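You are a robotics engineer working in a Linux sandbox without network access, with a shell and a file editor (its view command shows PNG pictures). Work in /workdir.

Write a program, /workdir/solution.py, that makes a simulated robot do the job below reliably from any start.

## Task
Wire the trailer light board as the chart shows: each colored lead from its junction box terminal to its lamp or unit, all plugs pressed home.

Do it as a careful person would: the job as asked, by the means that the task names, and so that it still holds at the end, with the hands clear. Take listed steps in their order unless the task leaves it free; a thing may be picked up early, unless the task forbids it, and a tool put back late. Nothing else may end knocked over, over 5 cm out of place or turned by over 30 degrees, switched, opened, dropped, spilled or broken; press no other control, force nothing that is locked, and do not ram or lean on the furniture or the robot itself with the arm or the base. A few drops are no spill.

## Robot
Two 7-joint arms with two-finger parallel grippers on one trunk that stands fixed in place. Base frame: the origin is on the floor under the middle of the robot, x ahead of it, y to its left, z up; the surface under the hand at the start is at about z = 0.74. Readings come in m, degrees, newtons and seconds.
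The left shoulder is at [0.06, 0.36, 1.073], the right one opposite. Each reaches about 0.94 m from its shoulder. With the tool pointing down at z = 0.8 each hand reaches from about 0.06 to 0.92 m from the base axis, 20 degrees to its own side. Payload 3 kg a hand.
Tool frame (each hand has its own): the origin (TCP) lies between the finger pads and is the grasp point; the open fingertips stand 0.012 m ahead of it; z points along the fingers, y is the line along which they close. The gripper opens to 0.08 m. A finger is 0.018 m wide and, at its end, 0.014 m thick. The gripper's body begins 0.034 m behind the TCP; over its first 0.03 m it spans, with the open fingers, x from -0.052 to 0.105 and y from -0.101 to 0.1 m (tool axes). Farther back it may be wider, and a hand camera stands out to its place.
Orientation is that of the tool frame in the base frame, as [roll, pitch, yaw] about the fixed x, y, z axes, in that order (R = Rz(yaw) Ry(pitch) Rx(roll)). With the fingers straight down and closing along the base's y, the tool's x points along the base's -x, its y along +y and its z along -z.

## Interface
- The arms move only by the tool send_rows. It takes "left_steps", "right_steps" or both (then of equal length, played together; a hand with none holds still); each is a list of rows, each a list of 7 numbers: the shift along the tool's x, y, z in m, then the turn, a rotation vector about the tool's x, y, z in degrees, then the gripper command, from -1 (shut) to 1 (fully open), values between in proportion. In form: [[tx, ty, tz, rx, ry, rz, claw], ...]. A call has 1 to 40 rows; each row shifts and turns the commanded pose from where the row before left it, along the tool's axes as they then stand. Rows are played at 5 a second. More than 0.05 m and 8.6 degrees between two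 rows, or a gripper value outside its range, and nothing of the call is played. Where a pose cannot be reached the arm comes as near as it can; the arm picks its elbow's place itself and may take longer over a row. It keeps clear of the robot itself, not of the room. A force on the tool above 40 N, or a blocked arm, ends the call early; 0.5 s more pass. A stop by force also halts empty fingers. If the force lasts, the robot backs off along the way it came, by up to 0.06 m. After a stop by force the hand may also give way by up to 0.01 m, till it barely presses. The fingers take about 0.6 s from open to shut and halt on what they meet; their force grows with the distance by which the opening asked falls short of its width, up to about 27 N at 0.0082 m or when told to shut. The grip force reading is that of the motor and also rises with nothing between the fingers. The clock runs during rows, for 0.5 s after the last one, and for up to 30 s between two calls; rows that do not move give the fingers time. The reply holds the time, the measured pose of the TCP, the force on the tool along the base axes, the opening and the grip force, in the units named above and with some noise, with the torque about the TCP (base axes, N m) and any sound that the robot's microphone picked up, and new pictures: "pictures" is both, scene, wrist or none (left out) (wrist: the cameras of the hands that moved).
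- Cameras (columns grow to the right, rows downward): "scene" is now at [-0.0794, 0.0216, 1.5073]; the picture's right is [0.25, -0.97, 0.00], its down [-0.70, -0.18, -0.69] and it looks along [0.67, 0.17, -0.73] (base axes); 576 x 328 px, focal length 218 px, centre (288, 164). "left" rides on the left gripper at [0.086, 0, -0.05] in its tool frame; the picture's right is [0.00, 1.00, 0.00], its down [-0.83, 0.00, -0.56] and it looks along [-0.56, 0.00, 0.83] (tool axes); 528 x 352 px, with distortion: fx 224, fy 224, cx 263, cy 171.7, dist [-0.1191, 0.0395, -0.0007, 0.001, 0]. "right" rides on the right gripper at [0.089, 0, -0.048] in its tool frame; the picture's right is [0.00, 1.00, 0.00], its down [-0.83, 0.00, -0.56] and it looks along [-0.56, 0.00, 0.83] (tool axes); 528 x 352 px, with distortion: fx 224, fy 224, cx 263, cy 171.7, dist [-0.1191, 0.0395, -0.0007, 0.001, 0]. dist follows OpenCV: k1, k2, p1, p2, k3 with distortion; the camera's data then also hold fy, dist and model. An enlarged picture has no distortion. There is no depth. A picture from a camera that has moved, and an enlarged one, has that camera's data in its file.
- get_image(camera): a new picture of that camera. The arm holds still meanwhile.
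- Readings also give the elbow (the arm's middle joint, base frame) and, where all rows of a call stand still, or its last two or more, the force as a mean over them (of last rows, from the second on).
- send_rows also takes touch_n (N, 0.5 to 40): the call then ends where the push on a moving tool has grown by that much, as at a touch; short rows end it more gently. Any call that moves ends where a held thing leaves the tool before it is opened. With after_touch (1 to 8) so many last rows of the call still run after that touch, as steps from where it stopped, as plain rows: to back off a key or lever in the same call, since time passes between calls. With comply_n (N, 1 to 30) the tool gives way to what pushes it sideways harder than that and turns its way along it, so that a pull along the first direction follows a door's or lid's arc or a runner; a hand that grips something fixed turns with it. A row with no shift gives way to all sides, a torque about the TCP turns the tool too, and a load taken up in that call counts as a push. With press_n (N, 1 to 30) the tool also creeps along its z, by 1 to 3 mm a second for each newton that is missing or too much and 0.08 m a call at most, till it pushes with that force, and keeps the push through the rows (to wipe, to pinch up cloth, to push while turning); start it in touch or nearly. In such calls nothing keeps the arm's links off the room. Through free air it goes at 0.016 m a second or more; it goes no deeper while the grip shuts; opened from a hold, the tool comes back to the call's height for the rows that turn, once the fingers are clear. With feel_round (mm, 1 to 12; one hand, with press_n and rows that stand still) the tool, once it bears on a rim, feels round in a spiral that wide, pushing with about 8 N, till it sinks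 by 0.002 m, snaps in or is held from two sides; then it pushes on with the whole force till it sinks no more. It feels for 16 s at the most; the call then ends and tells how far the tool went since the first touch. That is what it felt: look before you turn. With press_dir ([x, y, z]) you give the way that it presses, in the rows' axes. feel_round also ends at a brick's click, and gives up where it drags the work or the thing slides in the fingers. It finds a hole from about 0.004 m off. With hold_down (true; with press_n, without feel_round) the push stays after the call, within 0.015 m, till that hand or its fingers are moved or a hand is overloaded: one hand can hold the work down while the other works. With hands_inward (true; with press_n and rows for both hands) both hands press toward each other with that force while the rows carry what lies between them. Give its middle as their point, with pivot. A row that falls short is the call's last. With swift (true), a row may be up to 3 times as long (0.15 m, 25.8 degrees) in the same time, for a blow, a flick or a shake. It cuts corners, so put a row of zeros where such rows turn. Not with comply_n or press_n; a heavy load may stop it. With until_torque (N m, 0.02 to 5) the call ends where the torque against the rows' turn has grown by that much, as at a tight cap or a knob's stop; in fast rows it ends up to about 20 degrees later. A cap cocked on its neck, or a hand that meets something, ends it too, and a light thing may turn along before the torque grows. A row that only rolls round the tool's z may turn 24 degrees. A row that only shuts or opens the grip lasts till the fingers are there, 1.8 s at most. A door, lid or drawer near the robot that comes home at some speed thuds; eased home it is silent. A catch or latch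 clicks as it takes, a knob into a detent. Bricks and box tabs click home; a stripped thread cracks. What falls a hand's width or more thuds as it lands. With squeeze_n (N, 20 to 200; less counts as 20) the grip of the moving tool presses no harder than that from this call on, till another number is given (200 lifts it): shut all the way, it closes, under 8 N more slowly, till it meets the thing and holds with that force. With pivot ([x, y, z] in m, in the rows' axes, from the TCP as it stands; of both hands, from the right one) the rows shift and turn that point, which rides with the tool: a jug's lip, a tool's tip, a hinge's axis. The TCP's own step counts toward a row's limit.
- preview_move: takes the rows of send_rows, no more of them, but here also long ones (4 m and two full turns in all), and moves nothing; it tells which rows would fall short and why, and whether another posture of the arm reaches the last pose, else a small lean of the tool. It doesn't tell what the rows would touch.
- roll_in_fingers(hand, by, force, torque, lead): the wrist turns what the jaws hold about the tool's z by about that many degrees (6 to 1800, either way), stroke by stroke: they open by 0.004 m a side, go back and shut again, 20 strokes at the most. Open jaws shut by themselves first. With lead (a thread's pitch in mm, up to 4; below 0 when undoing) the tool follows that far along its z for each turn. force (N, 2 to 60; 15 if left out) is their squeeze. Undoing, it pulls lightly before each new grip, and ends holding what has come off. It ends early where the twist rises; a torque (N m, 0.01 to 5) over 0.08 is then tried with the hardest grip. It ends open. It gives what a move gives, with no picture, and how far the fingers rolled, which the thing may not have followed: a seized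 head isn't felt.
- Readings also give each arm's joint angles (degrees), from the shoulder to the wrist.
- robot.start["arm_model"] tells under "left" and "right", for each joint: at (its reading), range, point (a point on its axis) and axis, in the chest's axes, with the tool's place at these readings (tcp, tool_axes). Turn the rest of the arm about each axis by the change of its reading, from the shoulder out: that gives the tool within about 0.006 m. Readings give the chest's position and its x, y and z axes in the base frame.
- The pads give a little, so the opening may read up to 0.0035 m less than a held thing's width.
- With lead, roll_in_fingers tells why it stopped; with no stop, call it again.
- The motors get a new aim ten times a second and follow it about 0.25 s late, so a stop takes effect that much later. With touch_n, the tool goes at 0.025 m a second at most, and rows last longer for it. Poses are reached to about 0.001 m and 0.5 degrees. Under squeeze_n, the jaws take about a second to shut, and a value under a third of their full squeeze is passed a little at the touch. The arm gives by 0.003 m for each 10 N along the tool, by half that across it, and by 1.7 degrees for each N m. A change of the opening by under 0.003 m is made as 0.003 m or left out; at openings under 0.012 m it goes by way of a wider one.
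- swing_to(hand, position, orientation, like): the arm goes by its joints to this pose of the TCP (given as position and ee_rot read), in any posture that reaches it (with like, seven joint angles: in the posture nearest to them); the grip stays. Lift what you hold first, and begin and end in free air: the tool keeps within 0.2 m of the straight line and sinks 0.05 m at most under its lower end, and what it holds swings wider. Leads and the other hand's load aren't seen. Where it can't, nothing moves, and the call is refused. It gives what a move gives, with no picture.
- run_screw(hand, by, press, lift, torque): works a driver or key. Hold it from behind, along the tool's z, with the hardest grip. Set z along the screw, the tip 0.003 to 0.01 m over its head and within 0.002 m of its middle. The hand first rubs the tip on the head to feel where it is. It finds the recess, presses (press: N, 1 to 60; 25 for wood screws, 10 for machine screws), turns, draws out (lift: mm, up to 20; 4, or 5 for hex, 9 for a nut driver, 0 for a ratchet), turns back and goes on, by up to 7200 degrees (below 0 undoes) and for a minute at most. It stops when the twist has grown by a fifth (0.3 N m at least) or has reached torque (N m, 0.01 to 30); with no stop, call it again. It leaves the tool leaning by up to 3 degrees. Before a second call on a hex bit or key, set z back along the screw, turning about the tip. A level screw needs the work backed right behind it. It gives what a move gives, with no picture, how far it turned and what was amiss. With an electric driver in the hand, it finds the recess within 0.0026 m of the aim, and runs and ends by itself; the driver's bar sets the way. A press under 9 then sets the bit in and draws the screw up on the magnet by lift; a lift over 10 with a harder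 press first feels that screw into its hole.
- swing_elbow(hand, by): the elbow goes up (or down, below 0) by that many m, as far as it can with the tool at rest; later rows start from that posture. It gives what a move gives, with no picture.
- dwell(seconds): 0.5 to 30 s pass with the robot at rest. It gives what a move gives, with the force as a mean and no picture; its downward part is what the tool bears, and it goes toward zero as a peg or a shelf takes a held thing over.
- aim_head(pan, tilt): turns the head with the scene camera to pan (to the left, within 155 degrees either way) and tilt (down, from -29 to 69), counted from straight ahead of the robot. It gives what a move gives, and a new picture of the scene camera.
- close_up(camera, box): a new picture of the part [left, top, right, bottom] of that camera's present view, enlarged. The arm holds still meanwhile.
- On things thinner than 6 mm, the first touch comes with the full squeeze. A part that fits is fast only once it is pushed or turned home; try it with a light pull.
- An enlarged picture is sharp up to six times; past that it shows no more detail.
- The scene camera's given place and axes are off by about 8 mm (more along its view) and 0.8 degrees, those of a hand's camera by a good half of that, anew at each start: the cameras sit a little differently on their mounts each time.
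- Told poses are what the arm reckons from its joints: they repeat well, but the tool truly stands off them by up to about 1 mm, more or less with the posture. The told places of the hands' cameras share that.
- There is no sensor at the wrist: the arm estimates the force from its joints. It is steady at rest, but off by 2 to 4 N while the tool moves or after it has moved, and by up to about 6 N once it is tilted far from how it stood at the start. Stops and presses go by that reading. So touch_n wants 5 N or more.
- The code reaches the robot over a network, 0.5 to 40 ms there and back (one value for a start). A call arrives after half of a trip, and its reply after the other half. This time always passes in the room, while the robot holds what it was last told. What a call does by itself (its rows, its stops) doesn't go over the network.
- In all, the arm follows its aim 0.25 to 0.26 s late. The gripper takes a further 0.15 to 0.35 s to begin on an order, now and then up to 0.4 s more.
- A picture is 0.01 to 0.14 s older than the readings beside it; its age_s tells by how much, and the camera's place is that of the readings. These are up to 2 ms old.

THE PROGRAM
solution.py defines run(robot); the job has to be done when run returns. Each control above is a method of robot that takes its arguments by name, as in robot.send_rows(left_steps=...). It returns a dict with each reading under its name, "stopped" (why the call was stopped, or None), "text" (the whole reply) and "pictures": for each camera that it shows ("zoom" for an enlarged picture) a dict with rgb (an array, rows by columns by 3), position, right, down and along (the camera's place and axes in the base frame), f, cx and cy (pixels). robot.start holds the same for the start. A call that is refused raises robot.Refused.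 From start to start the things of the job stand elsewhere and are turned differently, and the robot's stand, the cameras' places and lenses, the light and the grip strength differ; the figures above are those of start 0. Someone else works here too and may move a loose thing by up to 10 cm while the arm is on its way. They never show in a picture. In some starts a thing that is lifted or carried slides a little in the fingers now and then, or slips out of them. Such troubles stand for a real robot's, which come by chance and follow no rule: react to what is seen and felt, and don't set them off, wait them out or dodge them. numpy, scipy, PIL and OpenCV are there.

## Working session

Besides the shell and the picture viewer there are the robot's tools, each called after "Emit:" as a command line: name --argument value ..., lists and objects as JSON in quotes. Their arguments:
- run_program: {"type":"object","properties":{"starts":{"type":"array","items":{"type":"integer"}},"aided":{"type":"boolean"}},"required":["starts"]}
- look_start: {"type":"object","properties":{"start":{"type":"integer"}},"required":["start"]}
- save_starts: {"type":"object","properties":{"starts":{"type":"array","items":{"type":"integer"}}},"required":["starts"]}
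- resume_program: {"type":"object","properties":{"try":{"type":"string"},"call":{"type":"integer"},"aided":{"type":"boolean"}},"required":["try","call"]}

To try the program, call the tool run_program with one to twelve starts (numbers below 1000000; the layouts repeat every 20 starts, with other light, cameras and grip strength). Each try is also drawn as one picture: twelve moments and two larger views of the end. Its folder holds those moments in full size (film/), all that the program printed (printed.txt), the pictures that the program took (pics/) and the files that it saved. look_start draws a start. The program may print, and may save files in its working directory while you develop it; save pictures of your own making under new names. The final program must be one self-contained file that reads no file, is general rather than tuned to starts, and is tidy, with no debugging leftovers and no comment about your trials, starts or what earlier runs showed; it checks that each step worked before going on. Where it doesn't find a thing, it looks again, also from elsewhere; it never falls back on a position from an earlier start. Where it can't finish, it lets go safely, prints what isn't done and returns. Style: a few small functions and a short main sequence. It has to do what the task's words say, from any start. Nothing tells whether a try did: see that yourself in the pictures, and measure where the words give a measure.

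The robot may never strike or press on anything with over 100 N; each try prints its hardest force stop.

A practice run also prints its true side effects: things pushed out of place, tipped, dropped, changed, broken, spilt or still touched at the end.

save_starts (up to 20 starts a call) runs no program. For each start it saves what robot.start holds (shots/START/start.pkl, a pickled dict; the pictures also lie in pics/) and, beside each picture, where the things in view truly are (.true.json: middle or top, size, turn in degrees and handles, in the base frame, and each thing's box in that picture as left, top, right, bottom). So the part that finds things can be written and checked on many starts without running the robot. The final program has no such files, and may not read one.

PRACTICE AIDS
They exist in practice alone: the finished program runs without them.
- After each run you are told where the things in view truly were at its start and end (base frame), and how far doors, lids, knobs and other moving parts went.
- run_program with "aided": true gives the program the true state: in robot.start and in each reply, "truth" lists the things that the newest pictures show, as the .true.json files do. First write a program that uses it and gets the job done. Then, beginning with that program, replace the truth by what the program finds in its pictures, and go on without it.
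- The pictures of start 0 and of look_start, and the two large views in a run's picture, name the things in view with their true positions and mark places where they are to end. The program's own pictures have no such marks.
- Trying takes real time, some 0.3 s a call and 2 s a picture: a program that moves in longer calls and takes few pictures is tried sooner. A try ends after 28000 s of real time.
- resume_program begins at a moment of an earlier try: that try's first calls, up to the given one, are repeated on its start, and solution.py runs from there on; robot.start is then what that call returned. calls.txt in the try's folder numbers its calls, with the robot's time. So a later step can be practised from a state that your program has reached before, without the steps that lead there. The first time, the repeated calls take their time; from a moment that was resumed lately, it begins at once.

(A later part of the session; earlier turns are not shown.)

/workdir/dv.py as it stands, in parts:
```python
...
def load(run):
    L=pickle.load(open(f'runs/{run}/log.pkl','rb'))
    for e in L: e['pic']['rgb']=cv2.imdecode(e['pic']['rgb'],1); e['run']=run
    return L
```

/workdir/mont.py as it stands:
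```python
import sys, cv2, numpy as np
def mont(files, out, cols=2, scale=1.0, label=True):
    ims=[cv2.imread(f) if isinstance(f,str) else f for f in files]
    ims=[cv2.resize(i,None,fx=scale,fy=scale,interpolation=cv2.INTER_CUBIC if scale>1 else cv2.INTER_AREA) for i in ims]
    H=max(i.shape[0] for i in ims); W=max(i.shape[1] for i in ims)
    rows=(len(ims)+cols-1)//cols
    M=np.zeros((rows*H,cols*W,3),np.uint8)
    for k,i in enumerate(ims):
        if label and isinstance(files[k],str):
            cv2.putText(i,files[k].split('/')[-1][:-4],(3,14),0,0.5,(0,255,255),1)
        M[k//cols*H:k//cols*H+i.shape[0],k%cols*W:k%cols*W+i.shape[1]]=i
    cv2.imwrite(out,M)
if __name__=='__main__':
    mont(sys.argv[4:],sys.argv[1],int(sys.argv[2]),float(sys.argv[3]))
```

```bash
cd /workdir; cat src/z_dev.py; cat lg.py
```

```text
# ---------------- development wrapper ----------------
import pickle, time
np.set_printoptions(precision=1, suppress=True, linewidth=220)
LOG=[]; NOTES=open('log.txt','w'); ST=dict(t=0,calls=0,col=None,truth=[],arms=None)
def note(*a): print('%.0f #%d'%(ST['t'],ST['calls']),*a,file=NOTES,flush=True)
_print=print
def say(*a): _print('%.0f #%d'%(ST['t'],ST['calls']),*a); note('SAY',*a)
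def extras(r):
    return [l for l in r['text'].split('\n') if not l.startswith(('left_','right_','time_s','chest','head','stops so','left joints allow','right joints allow','picture','truth'))]
class Spy:
    def __init__(s,r): s.r=r; s.start=r.start; s.Refused=r.Refused
    def __getattr__(s,name):
        def f(**k):
            r=getattr(s.r,name)(**k); ST['calls']+=1; ST['t']=r.get('time_s',ST['t'])
            if name=='close_up': ST['truth']=r.get('truth',[])
            if name in('send_rows','swing_to'):
                e=[x for x in extras(r) if x!='heard: snap']
                if any('pop' in x for x in e): say('POP')
                if e and name=='send_rows' or r['stopped']: note('  !',name,r['stopped'],e)
                for h in('left','right'):
                    if np.linalg.norm(r[h+'_ft_force'])>9 and not ST.get('pressing'): note('  ! force',h,np.array(r[h+'_ft_force']),np.array(r[h+'_position'])*1000)
            return r
        return f
def logged(fn,show=lambda *a:''):
    def f(*a,**k):
        note(fn.__name__,show(*a))
        try: return fn(*a,**k)
        except Trouble as e: note('  TROUBLE in',fn.__name__,e); raise
    return f
_look=look
def look(arm,point,radius,tag=None):
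    v=_look(arm,point,radius); p,rot=arm.pose
    pic=dict(v.picture); pic['rgb']=cv2.imencode('.png',np.array(pic['rgb']))[1]
    LOG.append(dict(tag=tag or ST.get('tag'),arm=arm.name,pic=pic,offset=arm.camera_offset,p=p,rot=rot.as_matrix(),truth=ST['truth'],point=np.array(point),radius=radius,col=ST['col'],t=ST['t']))
    return v
def tplug(near):
    T=[t for t in ST['truth'] if t['name']==ST['col']+' plug']
    if not T: return None
    t=min(T,key=lambda t:np.linalg.norm(np.array(t['centre'])-near))
    return np.array(t['centre']),turn('z',t['yaw']).apply(LEFT),t['tilt']
_sight=sight_plug
def sight_plug(arm,colour,centre,radius):
    ST['tag']='near' if radius<0.08 else 'laid'
    tip,d=_sight(arm,colour,centre,radius); c=tip-0.024*d; t=tplug(c)
    note('  seen',ST['tag'],c*1000,'dir %.0f'%np.degrees(np.arctan2(d[1],d[0])),'' if not t else ('err along/across/z',np.array([(c-t[0])@d,(c-t[0])@np.cross(UP,d),(c-t[0])[2]])*1000,'ang %.0f tilt %d'%(np.degrees(np.arcsin(np.cross(t[1],d)[2]*np.sign(t[1]@d))),t[2])))
    return tip,d
_scan=scan
def scan(arm,yaw): ST['tag']='scan'; return _scan(arm,yaw)
_survey=survey
def survey(arm,b):
    ST['tag']='survey'; _survey(arm,b); note('board',arm.name,b[:2]*1000,arm.board.middle*1000,arm.camera_offset*1000)
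_choose=choose_grasp
def choose_grasp(*a):
    pickle.dump(LOG,open('log.pkl','wb')); g=_choose(*a)
    ST['col']=g.colour; note('=====',g.colour,g.arm.name,(g.tip-g.arm.board.middle)*1000,'flip',g.flip,'lean %.0f'%np.degrees(g.lean),'direct' if g.direct else 'relay')
    return g
_wire=wire
def wire(g,colour,seated):
    ST['seated']=seated; _wire(g,colour,seated); ST.setdefault('done',[]).append(colour[:2]+':'+g.other.name[0])
    look(g.other,g.other.board.sockets[CHART[colour][1]]+0.02*UP,0.06,'after')
_empty=empty_sockets
def empty_sockets(arms):
    ST['tag']='inspect'; e=_empty(arms); s=ST.get('seated',set())
    note('inspect: hidden',set(SOCKETS)-e-s)
    if e&s: say('came out:',e&s)
    return e
_press=press; _move=move
def move(routes,**kw):
    try: _move(routes,**kw)
    finally:
        for a,poses in routes.items():
            if ST.get('pressing'):
                aim,f0,tr=ST['pressing']; tr.append('%s%s%s'%((a.pose[0]-aim)*1000,(a.read('ft_force')-f0).round().astype(int),'SNAP' if 'snap' in a.readings['text'] else ''))
            elif poses and np.linalg.norm(a.pose[0]-poses[-1][0])>0.008: note('  ! short',a.name,(a.pose[0]-poses[-1][0])*1000,a.read('joint angles'))
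def press(arm,aim,rot):
    if ST.pop('first',0):
        tip=arm.pose[0]+arm.pose[1].apply(arm.tip)
        look(arm,tip+0.012*UP,0.035,'held'); t=tplug(tip+0.024*UP)
        note('  held: tip-nominal',(arm.tip-INSERTER_TIP)*1000,'' if not t else ('true centre off (tool x,y; up)',np.r_[rot.inv().apply((t[0]-tip)*[1,1,0])[:2],t[0][2]-tip[2]-0.024]*1000,'tilt',t[2]),'open',arm.read('opening')*1000,'grip',arm.read('grip_force'))
    ST['pressing']=(aim,arm.read('ft_force'),[])
    try: ok=_press(arm,aim,rot); ST.setdefault('tries',[]).append('+' if ok else '-'); return ok
    finally: note('  press',' '.join(ST.pop('pressing')[2]).replace('  ',' ').replace('[ ','['))
_insert=insert
def insert(arm,name,yaw):
    note('insert',arm.name,name); ST['first']=1
    _insert(arm,name,yaw)
for n in 'pick hoist lay hand_over take_free_end carry unplug clear_hands'.split(): globals()[n]=logged(globals()[n])
_run=run
def run(robot):
    global print
    print=lambda *a,**k: _print(*a,**k) if 'file' in k else say(*a)
    try: _run(Spy(robot))
    finally:
        pickle.dump(LOG,open('log.pkl','wb')); say(' '.join(ST.get('done',[])),''.join(ST.get('tries',[])),'cpu %.0f'%time.process_time())
    robot.close_up(camera='scene',box=[210,100,390,203])
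import sys,re,glob,numpy as np
for d in sorted(glob.glob(f'runs/{sys.argv[1]}_*')):
    L=open(d+'/log.txt').read().split('\n'); F=[]
    print('##',d)
    for l in L:
        if ' press ' in l:
            f=[int(m.split()[-1]) for m in re.findall(r'\]\[([^\]]*)\]',l)]
            F.append(max(f))
            if 'SNAP' not in l: print(re.sub(r' +',' ',l)[:400])
        elif ' held: ' in l:
            m=re.search(r'array\(\[(.*?)\]\), .tilt., (\d+)\) open (\S+) grip (\S+)',l)
            if m:
                v=[float(x) for x in m[1].split(',')]
                if 2<max(map(abs,v))<20 or int(m[2])>3: print(l[:9],'held off',v,'tilt',m[2])
            g=l.split()[-1]
        elif 'seen' in l:
            m=re.search(r'array\(\[(.*?)\]\), .ang (\S+) tilt (\d+)',l)
            if m and 'near' in l:
                v=[float(x) for x in m[1].split(',')]
                if 2.5<max(map(abs,v))<20 or 30<int(m[3])<80: print(l[:9],'seen err',v,m[2],m[3])
        elif '!' in l or 'SAY' in l: print(re.sub(r' +',' ',l)[:230])
    print('forces',F,'grip',g)
```

```bash
cd /workdir; python3 lg.py 019 | grep -v "^$" | awk '/start43/{skip=1} /start44/{skip=0} !skip' | cut -c1-260 | head -120
```

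```text
## runs/019_start42
316 #175 SAY the brown plug has moved
734 #417  held off [0.8, -0.1, -2.2] tilt 3
1180 #687 SAY bl:l br:l gr:r ye:l pu:l wh:l ++++++++++++ cpu 112
forces [21, 13, 18, 23, 13, 20, 9, 20, 13, 8, 13, 20] grip 41.1
## runs/019_start44
1110 #653 SAY bl:r br:l gr:r ye:l pu:l wh:l ++++++++++++ cpu 96
forces [20, 10, 22, 20, 13, 10, 12, 18, 11, 16, 10, 17] grip 40.2
## runs/019_start45
1097 #643 SAY br:l gr:r ye:l pu:l wh:l bl:l ++++++++++++ cpu 100
forces [13, 17, 10, 14, 18, 13, 15, 8, 21, 16, 19, 9] grip 29.5
## runs/019_start46
308 #173 SAY the brown plug has moved
1231 #731 SAY bl:l br:l gr:r ye:l pu:r wh:l ++++++++++++ cpu 117
forces [12, 11, 18, 14, 14, 16, 17, 17, 15, 17, 17, 10] grip 42.0
## runs/019_start50
81 #48    seen err [5.1, -2.4, -1.4] -3 90
1103 #642 SAY br:l gr:r ye:l pu:l wh:l bl:l ++++++++++++ cpu 101
forces [14, 18, 16, 11, 17, 17, 19, 17, 12, 15, 14, 11] grip 25.8
## runs/019_start53
36 #22 ! send_rows None ['right hand out of reach, approached as far as the arm can: row 5 (row 5: the arm is stretched; short by 0.011 m and 6.0 degrees)']
36 #22 ! short right [ 2.7 -20.2 4.9] [ 43.1 69.2 15.2 27.6 -20.9 83.5 74.7]
41 #26 ! send_rows None ['right hand out of reach, approached as far as the arm can: row 6 (row 6: the arm is stretched; short by 0.015 m and 6.0 degrees)']
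41 #26 ! short right [-29.6 -7.8 -8.8] [ 33.2 70.8 32.5 28. -33.2 88.7 10.5]
43 #28 ! send_rows None ['right hand out of reach, approached as far as the arm can: row 8 (row 8: the arm is stretched; short by 0.008 m and 7.0 degrees)']
43 #28 ! short right [-7.6 1.2 2.9] [ 35.9 73.5 13.1 22. -13.1 85.2 -42.6]
1167 #685 SAY bl:l wh:l br:l gr:l ye:l pu:l ++++++++++++ cpu 111
forces [11, 20, 12, 10, 18, 18, 9, 22, 13, 16, 9, 10] grip 28.6
## runs/019_start54
399 #231  seen err [-0.1, -4.3, 0.1] -5 89
998 #582 SAY wh:r bl:l br:r gr:r ye:l pu:l ++++++++++++ cpu 77
forces [12, 13, 15, 20, 9, 13, 18, 20, 12, 10, 12, 19] grip 32.0
## runs/019_start55
183 #99   held off [-0.4, 0.1, -3.7] tilt 3
261 #146 ! send_rows None ['heard: thud']
570 #322  seen err [3.5, -2.0, -1.6] 3 90
622 #345  held off [0.3, 0.5, 3.6] tilt 2
1023 #582 SAY wh:r bl:l ye:l br:r gr:r pu:l ++++++++++++ cpu 77
forces [22, 16, 11, 16, 10, 17, 12, 21, 7, 12, 17, 12] grip 22.8
## runs/019_start57
34 #21 ! send_rows None ['right hand out of reach, approached as far as the arm can: row 6 (row 6: the arm is stretched; short by 0.01 m and 6.0 degrees)']
34 #21 ! short right [ 1.8 -9. 3. ] [ 39.7 71. 14.3 24.6 -21.6 83.7 76.5]
40 #25 ! send_rows None ['right hand out of reach, approached as far as the arm can: row 6 (row 6: the arm is stretched; short by 0.015 m and 6.0 degrees)']
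40 #25 ! short right [-29.9 -6.3 -8.3] [ 28. 67.8 28. 32.8 -28.8 85.8 5.5]
41 #27 ! send_rows None ['right hand out of reach, approached as far as the arm can: row 3 (row 3: the arm is stretched; short by 0.005 m and 3.0 degrees)']
41 #27 ! short right [-31.7 14.1 11.3] [ 30.1 72.6 24.2 23.4 -25.1 87.6 -14.4]
2895 #1773 SAY Not wired: green
2895 #1773 SAY br:l ye:l pu:l wh:l bl:l ++++++++++ cpu 289
forces [11, 10, 19, 17, 14, 12, 18, 15, 17, 8] grip 43.2
## runs/019_start58
41 #26 ! send_rows None ['right hand out of reach, approached as far as the arm can: row 7 (row 7: the arm is stretched; short by 0.01 m and 4.0 degrees)']
41 #26 ! short right [-10.4 -2. -2.9] [ 33.5 66.6 29.6 33.8 -27.4 92.7 6.8]
342 #190  seen err [-5.4, -1.0, -1.7] 6 83
396 #220  held off [-0.8, 0.7, -5.9] tilt 2
1148 #676 SAY bl:l br:l gr:l ye:l pu:l wh:l ++++++++++++ cpu 106
forces [12, 14, 16, 15, 9, 13, 15, 19, 12, 13, 10, 15] grip 39.1
## runs/019_start61
172 #96   held off [0.4, -0.3, -2.4] tilt 1
446 #254  held off [1.3, -0.2, -3.3] tilt 2
992 #578 SAY br:r gr:r ye:l pu:l wh:r bl:l ++++++++++++ cpu 76
forces [16, 15, 16, 12, 20, 16, 18, 12, 13, 18, 18, 18] grip 29.0
```

```bash
cd /workdir; sed -n 1,75p runs/019_start43/log.txt | sed 's/  */ /g' | cut -c1-330; ls runs/019_start43 runs/019_start43/film; sed -n 190,230p runs/019_start43/calls.txt | cut -c1-200
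```

```text
0 #0 clear_hands 
24 #17 board left [634. 48.] [655.6 30.4 781.5] [-2.4 -4.9 1.5 8.5 9.3 -1.3]
45 #29 board right [655.6 30.4] [655.2 28.9 782.7] [ 4.5 -1.5 -3.9 -3.8 5.1 -8.3]
60 #45 ===== brown left [ 49.5 527.9 -35. ] flip 1 lean 0 direct
80 #46 pick 
82 #48 seen near [708.6 536.8 746.5] dir 93 ('err along/across/z', array([ 1.7, -0.7, -0.5]), 'ang -3 tilt 90')
86 #51 hoist 
91 #52 hand_over 
107 #58 take_free_end 
108 #59 lay 
118 #63 seen laid [446.8 -68.1 746.5] dir 100 ('err along/across/z', array([-1.2, -0.6, -0.5]), 'ang 0 tilt 90')
118 #63 pick 
121 #65 seen near [446.8 -68.2 746.5] dir 100 ('err along/across/z', array([-1.3, -0.6, -0.5]), 'ang 0 tilt 90')
125 #68 carry 
131 #69 insert right TAIL
132 #71 held: tip-nominal [-0.6 -0. -0. ] ('true centre off (tool x,y; up)', array([-0.4, 0.2, 2.1]), 'tilt', 1) open 13.0 grip 43.9
148 #85 press [-0. -0.5 1.5][-1 1 1] [-0.2 0.6 -0.4][-1 0 1] [0.5 0.5 -2.3][1 1 1] [0.2 0.3 -3.2][0 2 2] [0.1 0.7 -4.2][0 2 4] [-0. 0.3 -5.1][3 3 5] [0.1 -0. -5.4][3 5 7] [-0.2 -0.1 -6.1][4 4 9] [-0. -0.4 -6.6][3 4 10] [-0.2 -0.3 -7.1][4 3 12] [-0.3 -0.3 -7.8][3 2 14] [-0.1 -0. -10.2][2 0 15] [-0.2 0.1 -11.7][2 1 15]SNAP [-0. 0.
153 #87 hand_over 
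178 #96 insert right LICENSE LAMP
179 #98 held: tip-nominal [-0. -0. 0.1] ('true centre off (tool x,y; up)', array([ 0.3, 0.4, -0.3]), 'tilt', 1) open 12.8 grip 43.8
194 #111 press [-0.2 0.2 0.9][-1 0 -1] [0. 0.7 -0.6][1 2 0] [0. 0.8 -1.2][0 4 1] [-0.1 0.8 -2.4][-1 4 2] [-0.1 0.8 -3.2][0 5 4] [0.1 1.2 -3.3][-1 5 6] [-0.4 0.7 -4.2][0 8 6] [-0.1 0.8 -4.5][0 8 10] [-0.2 1. -5.2][1 8 11] [-0.1 1. -5.8][0 6 13] [-0.1 0.9 -6.3][2 5 15] [-0.3 1.3 -9.9][2 2 13]SNAP [-0.1 1.5 -10. ][0 0 9]
199 #114 clear_hands 
225 #127 inspect: hidden set()
234 #141 ===== blue right [-108.7 -507.3 -35. ] flip 1 lean 0 direct
251 #142 pick 
253 #144 seen near [ 539.4 -452.5 747.7] dir -76 ('err along/across/z', array([ 0.3, -0.7, 0.7]), 'ang 3 tilt 90')
257 #147 hoist 
260 #148 hand_over 
275 #154 take_free_end 
276 #155 lay 
287 #159 seen laid [445. 66.2 747.7] dir -100 ('err along/across/z', array([-0.3, 0.9, 0.7]), 'ang -1 tilt 90')
287 #159 pick 
289 #161 seen near [444.7 66.2 747.7] dir -99 ('err along/across/z', array([-0.3, 0.7, 0.7]), 'ang -0 tilt 90')
294 #164 carry 
299 #165 insert left BRAKE
300 #167 held: tip-nominal [ 0.3 -0. 0.4] ('true centre off (tool x,y; up)', array([0.2, 0.2, 0.4]), 'tilt', 0) open 12.7 grip 43.6
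315 #180 press [-0. -0.7 1. ][-1 0 0] [-0.5 0.2 -0.9][-3 0 2] [-0.3 0.6 -1.9][-5 -1 4] [-0.5 0.1 -2.8][-6 2 7] [-0.5 0.4 -3.6][-6 2 9] [-0.5 0.4 -4.1][-8 3 12] [-0.5 0.3 -4.2][-4 1 12] [-0.6 0.7 -4.8][-3 1 15] [-0.7 0.5 -5. ][1 0 15] [-0.9 0.4 -5.7][3 2 18] [-0.5 0.2 -7.5][6 1 16] [-0.8 0.6 -9.2][8 -1 16]SNAP [-0.8 0.4 -9.2][10 
320 #182 hand_over 
344 #191 insert left BRAKE BOX
346 #193 held: tip-nominal [ 0.5 -0. 0.6] ('true centre off (tool x,y; up)', array([ 0.4, -0. , 0. ]), 'tilt', 0) open 12.8 grip 44.1
357 #203 ! send_rows stopped in row 3 (left hand): the force on the tool passed its limit at 40 N (the readings are from after the stop); the commanded pose is now the measured one ['stopped in row 3 (left hand): the force on the tool passed its limit at 40 N (the readings are from after the stop); the commanded pose is now the 
357 #203 press [-0.3 0.1 0.1][1 0 -1] [-0.1 -0.2 -1.2][-2 0 2] [0. -0.1 -1.7][-1 -1 4] [-0.2 -0.2 -2.7][-2 -1 6] [-0.3 0.2 -3.5][0 -1 8] [0. -0. -3.9][0 -2 9] [-0.2 -0. -4.3][1 -3 13] [-0.2 -0. -5. ][1 -2 16] [-0.2 -0.2 -5.3][2 -4 17] [-0.7 -0.2 -9.3][2 -2 0]SNAP
357 #203 SAY a move was stopped: stopped in row 3 (left hand): the force on the tool passed its limit at 40 N (the readings are from after the stop); the commanded pose is now the measured one
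357 #203 clear_hands 
381 #217 inspect: hidden {'BRAKE BOX'}
381 #217 unplug 
394 #221 SAY POP
394 #221 ! send_rows None ['heard: pop']
394 #221 clear_hands 
396 #223 hoist 
398 #224 ! send_rows stopped in row 7 (left hand): the force on the tool passed its limit at 52 N (the readings are from after the stop); the commanded pose is now the measured one ['stopped in row 7 (left hand): the force on the tool passed its limit at 52 N (the readings are from after the stop); the commanded pose is now the 
398 #224 ! force left [ -1.2 3.1 -10.8] [ 614.6 65. 1003. ]
398 #224 ! short left [ 214. 13.8 -123.5] [ -0.6 15.5 31.1 113.7 -17.9 45. 41.9]
398 #224 TROUBLE in hoist a move was stopped: stopped in row 7 (left hand): the force on the tool passed its limit at 52 N (the readings are from after the stop); the commanded pose is now the measured one
422 #236 inspect: hidden {'BRAKE BOX'}
432 #250 ===== green left [ 5. 521.9 -35. ] flip 1 lean 0 direct
447 #251 pick 
449 #253 seen near [658.7 526.1 746.5] dir 82 
453 #256 hoist 
457 #257 hand_over 
473 #263 take_free_end 
474 #264 lay 
484 #268 seen laid [449.3 -65.5 746.5] dir 99 
484 #268 pick 
486 #270 seen near [449.8 -65.8 746.5] dir 99 
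490 #273 carry 
496 #274 insert right RIGHT
497 #276 held: tip-nominal [0.9 0. 0.2] open 12.7 grip 43.9
508 #286 press [-0.3 -0.7 0.5][1 0 1] [0.5 0.1 -1.4][1 -1 2] [0.2 -0.4 -2.3][1 -1 4] [0.5 -0.5 -3.5][2 -2 5] [0.4 -0.5 -3.8][4 -1 6] [0.1 -0.4 -4.7][6 -1 8] [0.4 -0.1 -6. ][6 -2 10] [0.3 -0.2 -6.8][8 -2 10] [0.3 -0. -9.2][6 1 10]SNAP [0.4 0.1 -9.2][5 -1 4]
513 #288 hand_over 
539 #297 insert right RIGHT LAMP
541 #299 held: tip-nominal [0.4 0. 0.4] open 12.8 grip 43.9
556 #313 press [-0.3 -0.8 1.3][0 1 0] [0.5 0.4 -0.4][-1 1 1] [0. 1.2 -1.5][2 2 1] [0.2 1.2 -2.1][3 4 2] [0.4 1.2 -2.9][1 5 4] [0.4 1.1 -3.3][4 7 6] [-0.4 0.8 -3.5][4 9 7] [-0.7 0.6 -3.7][3 10 10] [-0.7 0.7 -4.5][2 13 12] [-0.3 0.8 -5.3][2 11 14] [-0.4 0.9 -5.7][3 9 16] [-0.4 1.2 -6.6][2 4 20] [-0.4 1.2 -10.3][0 0 17]SNAP [-0.1 1
562 #316 clear_hands 
585 #329 inspect: hidden {'BRAKE BOX'}
runs/019_start43:
calls.txt
film
film.png
log.pkl
log.txt
pics
printed.txt
solution.py

runs/019_start43/film:
00_0s.png
01_45s.png
02_115s.png
03_207s.png
04_334s.png
05_525s.png
06_768s.png
07_947s.png
08_1167s.png
09_1517s.png
10_1866s.png
11_2247s.png
190 341.7 s swing_to
191 344.4 s send_rows
192 345.9 s send_rows
193 345.9 s close_up
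194 347.2 s send_rows
195 348.3 s send_rows
196 349.4 s send_rows
197 350.6 s send_rows
198 351.7 s send_rows
199 352.8 s send_rows
200 353.9 s send_rows
201 355.0 s send_rows
202 356.1 s send_rows
203 357.1 s send_rows
204 357.9 s send_rows
205 358.6 s swing_to
206 360.1 s send_rows
207 361.8 s send_rows
208 365.1 s send_rows
209 367.4 s swing_to
210 370.9 s send_rows
211 370.9 s close_up
212 372.9 s send_rows
213 372.9 s close_up
214 377.0 s send_rows
215 377.0 s close_up
216 380.3 s send_rows
217 381.4 s swing_to
218 384.9 s send_rows
219 389.8 s send_rows
220 391.5 s send_rows
221 394.0 s send_rows
222 394.8 s send_rows
223 395.5 s swing_to
224 398.3 s send_rows
225 400.8 s send_rows
226 402.5 s send_rows
227 405.6 s send_rows
228 406.4 s swing_to
229 409.9 s send_rows
230 409.9 s close_up
```

```bash
cd /workdir; grep -v " press " runs/019_start55/log.txt | sed -n 1,48p | sed 's/  */ /g' | cut -c1-200; cat runs/019_start55/printed.txt; echo; grep -v " press " runs/019_start42/log.txt | sed -n 30,50p | sed 's/  */ /g' | cut -c1-200;  grep -v " press " runs/019_start46/log.txt | sed -n 30,50p | sed 's/  */ /g' | cut -c1-200; grep ===== runs/019_start57/log.txt | head -30
```

```text
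0 #0 clear_hands 
28 #18 board left [622. 24.] [654.7 29.9 780.4] [-3.5 3.8 0.1 7.3 4.3 -2.6]
48 #30 board right [654.7 29.9] [655. 29.6 782.6] [ 8.2 -1. 4.2 10.6 -11.1 4.4]
65 #46 ===== white left [-134.2 420.3 -35. ] flip 1 lean 0 direct
85 #47 pick 
87 #49 seen near [512.1 427. 745.4] dir 77 ('err along/across/z', array([-1.2, 0.6, -1.6]), 'ang -1 tilt 90')
92 #52 hoist 
94 #53 hand_over 
110 #59 take_free_end 
111 #60 lay 
122 #64 seen laid [446.3 -61.5 745.4] dir 100 ('err along/across/z', array([-1.5, -0. , -1.6]), 'ang -0 tilt 90')
122 #64 pick 
124 #66 seen near [446.6 -61.1 745.4] dir 100 ('err along/across/z', array([-1.2, -0.4, -1.6]), 'ang -0 tilt 90')
128 #69 carry 
134 #70 insert right GROUND
136 #72 held: tip-nominal [0.4 0. 1. ] ('true centre off (tool x,y; up)', array([-0.4, -0.2, -0.8]), 'tilt', 2) open 13.2 grip 23.2
157 #88 hand_over 
182 #97 insert right GROUND BLOCK
183 #99 held: tip-nominal [-0.1 -0. -0. ] ('true centre off (tool x,y; up)', array([-0.4, 0.1, -3.7]), 'tilt', 3) open 13.2 grip 22.8
200 #112 clear_hands 
225 #125 inspect: hidden set()
235 #139 ===== blue right [-137.5 -413.9 -35. ] flip 1 lean 0 direct
252 #140 pick 
254 #142 seen near [ 514.5 -358.3 747.6] dir -80 ('err along/across/z', array([ 0.2, -0.6, 0.6]), 'ang -11 tilt 88')
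258 #145 hoist 
261 #146 ! send_rows None ['heard: thud']
261 #146 hand_over 
275 #152 take_free_end 
276 #153 lay 
287 #157 seen laid [447.8 65.2 747.6] dir -99 ('err along/across/z', array([-1.2, -0.4, 0.6]), 'ang -0 tilt 90')
287 #157 pick 
289 #159 seen near [447.9 65.1 747.6] dir -99 ('err along/across/z', array([-1. , -0.3, 0.6]), 'ang -0 tilt 90')
294 #162 carry 
299 #163 insert left BRAKE
301 #165 held: tip-nominal [ 0.7 0. -0.3] ('true centre off (tool x,y; up)', array([-0.1, 0.6, 0.2]), 'tilt', 0) open 13.2 grip 23.4
318 #177 hand_over 
343 #186 insert left BRAKE BOX
344 #188 held: tip-nominal [ 0.5 -0. 0.5] ('true centre off (tool x,y; up)', array([-0.5, -0.7, -0.3]), 'tilt', 1) open 12.9 grip 22.8
362 #202 clear_hands 
386 #215 inspect: hidden set()
397 #229 ===== yellow right [-123.8 -478.4 -35. ] flip 1 lean 0 direct
412 #230 pick 
414 #232 seen near [ 518.5 -425.8 747.6] dir -58 ('err along/across/z', array([-0.4, -0.3, 0.6]), 'ang -0 tilt 90')
418 #235 hoist 
421 #236 hand_over 
436 #242 take_free_end 
438 #243 lay 
448 #247 seen laid [449.6 71.2 747.6] dir -99 ('err along/across/z', array([0.6, 0.7, 0.6]), 'ang -1 tilt 90')
1023 #582 wh:r bl:l ye:l br:r gr:r pu:l ++++++++++++ cpu 77

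314 #173 pick 
316 #175 seen near [432.7 52.9 747.5] dir 87 ('err along/across/z', array([-1. , -0.7, 0.5]), 'ang 4 tilt 90')
316 #175 TROUBLE in pick the brown plug has moved
316 #175 SAY the brown plug has moved
316 #175 clear_hands 
340 #189 inspect: hidden set()
350 #203 ===== brown right [-280. -260.9 -35. ] flip 1 lean 0 direct
366 #204 pick 
368 #206 seen near [ 420. -206. 747.5] dir -91 ('err along/across/z', array([-1. , -0. , -0.5]), 'ang 35 tilt 84')
373 #209 hoist 
375 #210 hand_over 
389 #216 take_free_end 
390 #217 lay 
401 #221 seen laid [499.4 69. 747.5] dir -99 ('err along/across/z', array([-1. , 0.3, 0.5]), 'ang -1 tilt 90')
401 #221 pick 
403 #223 seen near [499.5 69.2 747.5] dir -98 ('err along/across/z', array([-1.2, 0.3, 0.5]), 'ang -0 tilt 90')
408 #226 carry 
413 #227 insert left TAIL
415 #229 held: tip-nominal [-0.2 -0. -0.7] ('true centre off (tool x,y; up)', array([-0.1, 0.5, -1.5]), 'tilt', 1) open 12.8 grip 40.5
432 #242 hand_over 
457 #251 insert left LICENSE LAMP
307 #171 pick 
308 #173 seen near [439.1 50.8 747.6] dir 86 ('err along/across/z', array([-1.2, -0.1, 0.6]), 'ang 5 tilt 90')
308 #173 TROUBLE in pick the brown plug has moved
308 #173 SAY the brown plug has moved
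308 #173 clear_hands 
332 #187 inspect: hidden set()
342 #201 ===== brown right [-280. -260.9 -35. ] flip 1 lean 0 direct
359 #202 pick 
361 #204 seen near [ 420.9 -207.6 747.6] dir -92 ('err along/across/z', array([-0.4, -0.2, -0.4]), 'ang 50 tilt 84')
365 #207 hoist 
368 #208 hand_over 
381 #214 take_free_end 
382 #215 lay 
393 #219 seen laid [497.8 66.5 747.6] dir -99 ('err along/across/z', array([-1.4, -0.4, 0.6]), 'ang -1 tilt 90')
393 #219 pick 
395 #221 seen near [497.8 65.5 747.6] dir -98 ('err along/across/z', array([-0.5, -0.3, 0.6]), 'ang 0 tilt 90')
399 #224 carry 
405 #225 insert left TAIL
406 #227 held: tip-nominal [ 1.3 0. -0.3] ('true centre off (tool x,y; up)', array([-0.1, -0.4, -1. ]), 'tilt', 1) open 12.8 grip 41.8
424 #241 hand_over 
449 #250 insert left LICENSE LAMP
58 #44 ===== brown left [ 33.  515.9 -35. ] flip 1 lean 1 relay
121 #73 ===== brown right [-300.  -206.9  -35. ] flip 1 lean 0 direct
281 #163 ===== green left [-28.  524.9 -35. ] flip 1 lean 0 relay
353 #200 ===== green left [-296.7 -208.1  -34. ] flip -1 lean 0 relay
419 #237 ===== green right [-282.  -364.4  -35. ] flip 1 lean 0 relay
486 #274 ===== green right [-288.  -362.9  -35. ] flip 1 lean 0 relay
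552 #311 ===== yellow right [ -17.5 -520.4  -35. ] flip 1 lean 0 direct
714 #405 ===== purple right [  90.5 -496.4  -35. ] flip 1 lean 2 direct
876 #495 ===== white left [-195.3  197.2  -35. ] flip -1 lean 0 relay
939 #532 ===== white left [-304.5  -57.4  -34. ] flip 1 lean 0 relay
1000 #569 ===== green right [-303.3 -349.8  -35. ] flip 1 lean 0 relay
1064 #606 ===== white left [-291.8   -8.3  -34. ] flip 1 lean 0 relay
1124 #643 ===== white right [-231.8 -200.9  -35. ] flip 1 lean 0 direct
1280 #735 ===== blue right [-109.5 -508.4  -35. ] flip 1 lean 0 direct
1428 #825 ===== green right [-286.5 -364.4  -35. ] flip 1 lean 0 relay
1487 #862 ===== green right [-291.  -362.9  -35. ] flip 1 lean 0 relay
1545 #899 ===== green left [-322.5  -66.9  -34. ] flip 1 lean 0 relay
1601 #936 ===== green left [-285.    97.4  -35. ] flip 1 lean 0 relay
1657 #973 ===== green left [-322.5 -188.6  -34. ] flip 1 lean 0 relay
1716 #1010 ===== green left [-211.  -185.7  -34. ] flip -1 lean 0 relay
1776 #1047 ===== green left [-209.5  -77.2  -34. ] flip -1 lean 0 relay
1836 #1084 ===== green right [-292.8 -361.8  -35. ] flip 1 lean 0 relay
1894 #1121 ===== green right [-285.  -359.9  -35. ] flip 1 lean 0 relay
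1951 #1158 ===== green right [-291.3 -357.3  -35. ] flip 1 lean 0 relay
2006 #1195 ===== green right [-291.3 -358.8  -35. ] flip 1 lean 0 relay
2063 #1232 ===== green right [-291.3 -360.3  -35. ] flip 1 lean 0 relay
2118 #1269 ===== green right [-289.8 -360.3  -35. ] flip 1 lean 0 relay
2175 #1306 ===== green right [-288.3 -357.3  -35. ] flip 1 lean 0 relay
2231 #1343 ===== green right [-289.8 -357.3  -35. ] flip 1 lean 0 relay
2288 #1380 ===== green right [-289.8 -358.8  -35. ] flip 1 lean 0 relay
```

```bash
cd /workdir; cat t_show.py dv.py t_choose.py; grep -h ===== runs/019_*/log.txt | grep -v "^[0-9]* #[0-9]* ===== green" | grep relay | head -40; ls shots; ls runs
```

```text
import sys
from dv import *
run,tag=sys.argv[1:3]
L=[e for e in load(run) if e['tag'] in tag.split(',')]
fs=[]
import os; os.makedirs('view/tmp',exist_ok=True)
for k,e in enumerate(L[int(sys.argv[3]) if len(sys.argv)>3 else 0:][:12]):
    f=f'view/tmp/{k}.png'; cv2.imwrite(f,e['pic']['rgb'][:,:,::-1]); fs.append(f)
mont(fs,'view/a.png',4,0.7)
import pickle, cv2, numpy as np
from mont import mont
np.set_printoptions(precision=4, suppress=True, linewidth=170)
def load(run):
    L=pickle.load(open(f'runs/{run}/log.pkl','rb'))
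    for e in L: e['pic']['rgb']=cv2.imdecode(e['pic']['rgb'],1); e['run']=run
    return L
import lib
from lib import *
from dv import *
import glob
runs=[r.split('/')[1] for r in sorted(glob.glob('runs/013_*'))]
print(INSERTER_TIP, facing(0,-LEAN).apply(INSERTER_TIP), facing(0,-LEAN).apply([0,0,0.005]))
for run in runs:
    L=load(run); arms=[Arm(None,{},n) for n in ('left','right')]; arms[0].other,arms[1].other=arms[::-1]
    M={}
    for a in arms:
        a.board=Board(L[0]['board'])
        E=[e for e in L if e['tag']=='scan' and e['arm']==a.name]
        M[a]=Patch([View(e['pic'],e['offset']) for e in E],E[0]['centre']-[0.04,0.03*a.side,0],0.345)
    line=run+' '
    for col in CHART:
        O=[]
        for patch in M.values():
            for s,tip,d in patch.plugs(col):
                for a,f in product(arms,(1,-1)):
                    g=Grasp(a,col,tip,d,f); O.append((g.cost(patch)+0.7*(1-s),g))
        c,g=min(O,key=lambda o:o[0])
        line+='%s(%d) %.2f %s%s%s%s %+.2f| '%(col[:2],len(O)//4,c,g.arm.name[0],'F' if g.flip<0 else '','D' if g.direct else '',' L%.0f'%np.degrees(g.lean) if g.lean else '',g.tip[1]-a.board.middle[1])
    print(line)
226 #135 ===== brown left [ 49.5 221.6 -35. ] flip -1 lean 0 relay
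984 #572 ===== white left [-85.  190.1 -35. ] flip -1 lean 0 relay
227 #138 ===== brown left [ 49.2 490.8 -35. ] flip 1 lean 0 relay
919 #539 ===== white left [-150.   212.6  -35. ] flip -1 lean 0 relay
64 #46 ===== brown left [ 33.5 199.1 -35. ] flip -1 lean 0 relay
750 #437 ===== white left [-166.   197.6  -35. ] flip -1 lean 0 relay
221 #133 ===== brown left [ 57.  206.6 -35. ] flip -1 lean 0 relay
822 #484 ===== purple right [ 159.8 -483.3  -35. ] flip 1 lean 8 relay
1035 #616 ===== white left [-172.5  499.4  -35. ] flip 1 lean 0 relay
59 #45 ===== brown left [149.  391.4 -35. ] flip 1 lean 5 relay
755 #441 ===== white left [-178.5  206.6  -35. ] flip -1 lean 0 relay
223 #135 ===== white left [-160.   406.4  -35. ] flip 1 lean 0 relay
445 #261 ===== brown left [ 46.5 218.6 -35. ] flip -1 lean 0 relay
58 #44 ===== brown left [ 33.  515.9 -35. ] flip 1 lean 1 relay
876 #495 ===== white left [-195.3  197.2  -35. ] flip -1 lean 0 relay
939 #532 ===== white left [-304.5  -57.4  -34. ] flip 1 lean 0 relay
1064 #606 ===== white left [-291.8   -8.3  -34. ] flip 1 lean 0 relay
217 #133 ===== brown left [183.8 472.8 -35. ] flip 1 lean 12 relay
957 #565 ===== white left [-120.7  463.8  -35. ] flip 1 lean 0 relay
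0
1
10
11
12
13
14
15
16
17
18
19
2
3
4
5
6
7
8
9
002_start0
003_start0
004_start0
005_start0
006_start0
007_start0
008_start0
009_start0
010_start0
011_start0
012_start0
012_start2
013_start21
013_start24
013_start29
013_start30
013_start31
013_start33
013_start34
013_start35
013_start36
013_start38
014_start2
015_start2
016_start40
016_start41
016_start51
017_start41
018_start41
019_start42
019_start43
019_start44
019_start45
019_start46
019_start50
019_start53
019_start54
019_start55
019_start57
019_start58
019_start61
```

```bash
cd /workdir; ls shots/7 shots/7/pics; python3 - <<'E'
import json,glob
for s in range(20):
    f=glob.glob(f'shots/{s}/pics/*scene*.true.json')[0]
    T=json.load(open(f))
    if s==0: print(json.dumps(T)[:2500])
    T=T if isinstance(T,list) else T.get('things',T)
    print(s,sorted(set(t['name'] for t in T if 'plug' not in t['name'])))
E
ls runs/019_start43/pics | tail -3; cat mont.py
```

```text
shots/7:
pics
start.pkl

shots/7/pics:
000_left.json
000_left.png
000_left.true.json
000_right.json
000_right.png
000_right.true.json
000_scene.json
000_scene.png
000_scene.true.json
{"time_s": 0.0, "things": [{"name": "yellow lead", "centre": [0.65, -0.148, 0.743], "corners": [[0.648, -0.257, 0.747], [0.648, -0.257, 0.747], [0.652, -0.039, 0.747], [0.652, -0.039, 0.747]], "top_z": 0.747, "box": [338, 167, 384, 176]}, {"name": "yellow plug", "centre": [0.653, -0.017, 0.747], "size": [0.014, 0.014, 0.048], "yaw": 2.0, "tilt": 90, "foot_top_z": [0.74, 0.754]}, {"name": "yellow plug", "centre": [0.647, -0.278, 0.747], "size": [0.014, 0.014, 0.048], "yaw": 175.0, "tilt": 90, "foot_top_z": [0.74, 0.754]}, {"name": "white lead", "centre": [0.493, 0.504, 0.743], "corners": [[0.487, 0.613, 0.747], [0.498, 0.395, 0.747], [0.498, 0.395, 0.747], [0.487, 0.613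, 0.747]], "top_z": 0.747, "box": [194, 167, 237, 174]}, {"name": "white plug", "centre": [0.486, 0.635, 0.747], "size": [0.014, 0.014, 0.048], "yaw": 4.0, "tilt": 90, "foot_top_z": [0.739, 0.755]}, {"name": "white plug", "centre": [0.499, 0.373, 0.747], "size": [0.014, 0.014, 0.048], "yaw": -178.0, "tilt": 90, "foot_top_z": [0.739, 0.755]}, {"name": "blue lead", "centre": [0.525, -0.095, 0.743], "corners": [[0.501, 0.011, 0.747], [0.55, -0.201, 0.747], [0.55, -0.201, 0.747], [0.501, 0.011, 0.747]], "top_z": 0.747, "box": [322, 189, 372, 192]}, {"name": "blue plug", "centre": [0.496, 0.032, 0.747], "size": [0.014, 0.014, 0.048], "yaw": 16.0, "tilt": 90, "foot_top_z": [0.74, 0.754]}, {"name": "blue plug", "centre": [0.555, -0.222, 0.747], "size": [0.014, 0.014, 0.048], "yaw": -170.0, "tilt": 90, "foot_top_z": [0.74, 0.754]}, {"name": "brown lead", "centre": [0.734, 0.503, 0.743], "corners": [[0.732, 0.612, 0.747], [0.734, 0.394, 0.747], [0.734, 0.394, 0.747], [0.732, 0.612, 0.747]], "top_z": 0.747}, {"name": "brown plug", "centre": [0.732, 0.633, 0.747], "size": [0.014, 0.014, 0.048], "yaw": 1.0, "tilt": 90, "foot_top_z": [0.739, 0.755]}, {"name": "brown plug", "centre": [0.734, 0.372, 0.747], "size": [0.014, 0.014, 0.048], "yaw": 180.0, "tilt": 90, "foot_top_z": [0.739, 0.755]}, {"name": "purple lead", "centre": [0.739, -0.164, 0.743], "corners": [[0.72, -0.271, 0.747], [0.72, -0.271, 0.747], [0.758, -0.057, 0.747], [0.758, -0.057, 0.747]], "top_z": 0.747, "box": [342, 152, 385, 165]}, {"name": "purple plug", "centre": [0.762, -0.035, 0.747], "size": [0.014, 0.014, 0.048], "yaw": -7.0, "tilt": 90, "foot_top_z": [0.74, 0.754]}, {"name": "purple plug", "centre": [0.717, -0.293, 0.747], "size": [0.014, 0.014, 0.048], "yaw": 167.0, "tilt": 90, "foot_top_z": [0.74, 0.754]}, {"name":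 "green lead", 
0 ['blue lead', 'brown lead', 'green lead', 'purple lead', 'white lead', 'yellow lead']
1 ['blue lead', 'brown lead', 'green lead', 'purple lead', 'white lead', 'yellow lead']
2 ['blue lead', 'brown lead', 'green lead', 'purple lead', 'white lead', 'yellow lead']
3 ['blue lead', 'brown lead', 'green lead', 'purple lead', 'white lead', 'yellow lead']
4 ['blue lead', 'brown lead', 'green lead', 'purple lead', 'white lead', 'yellow lead']
5 ['blue lead', 'brown lead', 'green lead', 'purple lead', 'white lead', 'yellow lead']
6 ['blue lead', 'brown lead', 'green lead', 'purple lead', 'white lead', 'yellow lead']
7 ['blue lead', 'brown lead', 'green lead', 'purple lead', 'white lead', 'yellow lead']
8 ['blue lead', 'brown lead', 'green lead', 'purple lead', 'white lead', 'yellow lead']
9 ['blue lead', 'brown lead', 'green lead', 'purple lead', 'white lead', 'yellow lead']
10 ['blue lead', 'brown lead', 'green lead', 'purple lead', 'white lead', 'yellow lead']
11 ['blue lead', 'brown lead', 'green lead', 'purple lead', 'white lead', 'yellow lead']
12 ['blue lead', 'brown lead', 'green lead', 'purple lead', 'white lead', 'yellow lead']
13 ['blue lead', 'brown lead', 'green lead', 'purple lead', 'white lead', 'yellow lead']
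14 ['blue lead', 'brown lead', 'green lead', 'purple lead', 'white lead', 'yellow lead']
15 ['blue lead', 'brown lead', 'green lead', 'purple lead', 'white lead', 'yellow lead']
16 ['blue lead', 'brown lead', 'green lead', 'purple lead', 'white lead', 'yellow lead']
17 ['blue lead', 'brown lead', 'green lead', 'purple lead', 'white lead', 'yellow lead']
18 ['blue lead', 'brown lead', 'green lead', 'purple lead', 'white lead', 'yellow lead']
19 ['blue lead', 'brown lead', 'green lead', 'purple lead', 'white lead', 'yellow lead']
995_zoom.png
997_zoom.json
997_zoom.png
import sys, cv2, numpy as np
def mont(files, out, cols=2, scale=1.0, label=True):
    ims=[cv2.imread(f) if isinstance(f,str) else f for f in files]
    ims=[cv2.resize(i,None,fx=scale,fy=scale,interpolation=cv2.INTER_CUBIC if scale>1 else cv2.INTER_AREA) for i in ims]
    H=max(i.shape[0] for i in ims); W=max(i.shape[1] for i in ims)
    rows=(len(ims)+cols-1)//cols
    M=np.zeros((rows*H,cols*W,3),np.uint8)
    for k,i in enumerate(ims):
        if label and isinstance(files[k],str):
            cv2.putText(i,files[k].split('/')[-1][:-4],(3,14),0,0.5,(0,255,255),1)
        M[k//cols*H:k//cols*H+i.shape[0],k%cols*W:k%cols*W+i.shape[1]]=i
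    cv2.imwrite(out,M)
if __name__=='__main__':
    mont(sys.argv[4:],sys.argv[1],int(sys.argv[2]),float(sys.argv[3]))
```

```bash
cd /workdir; python3 - <<'E'
import glob,re
from mont import mont
fs=[]
for d in sorted(glob.glob('runs/019_*')):
    f=max(glob.glob(d+'/pics/*_zoom.png'),key=lambda f:int(f.split('/')[-1].split('_')[0])); fs.append(f)
mont(fs,'view/a.png',3,0.9)
E
```

```text
(no output)
```

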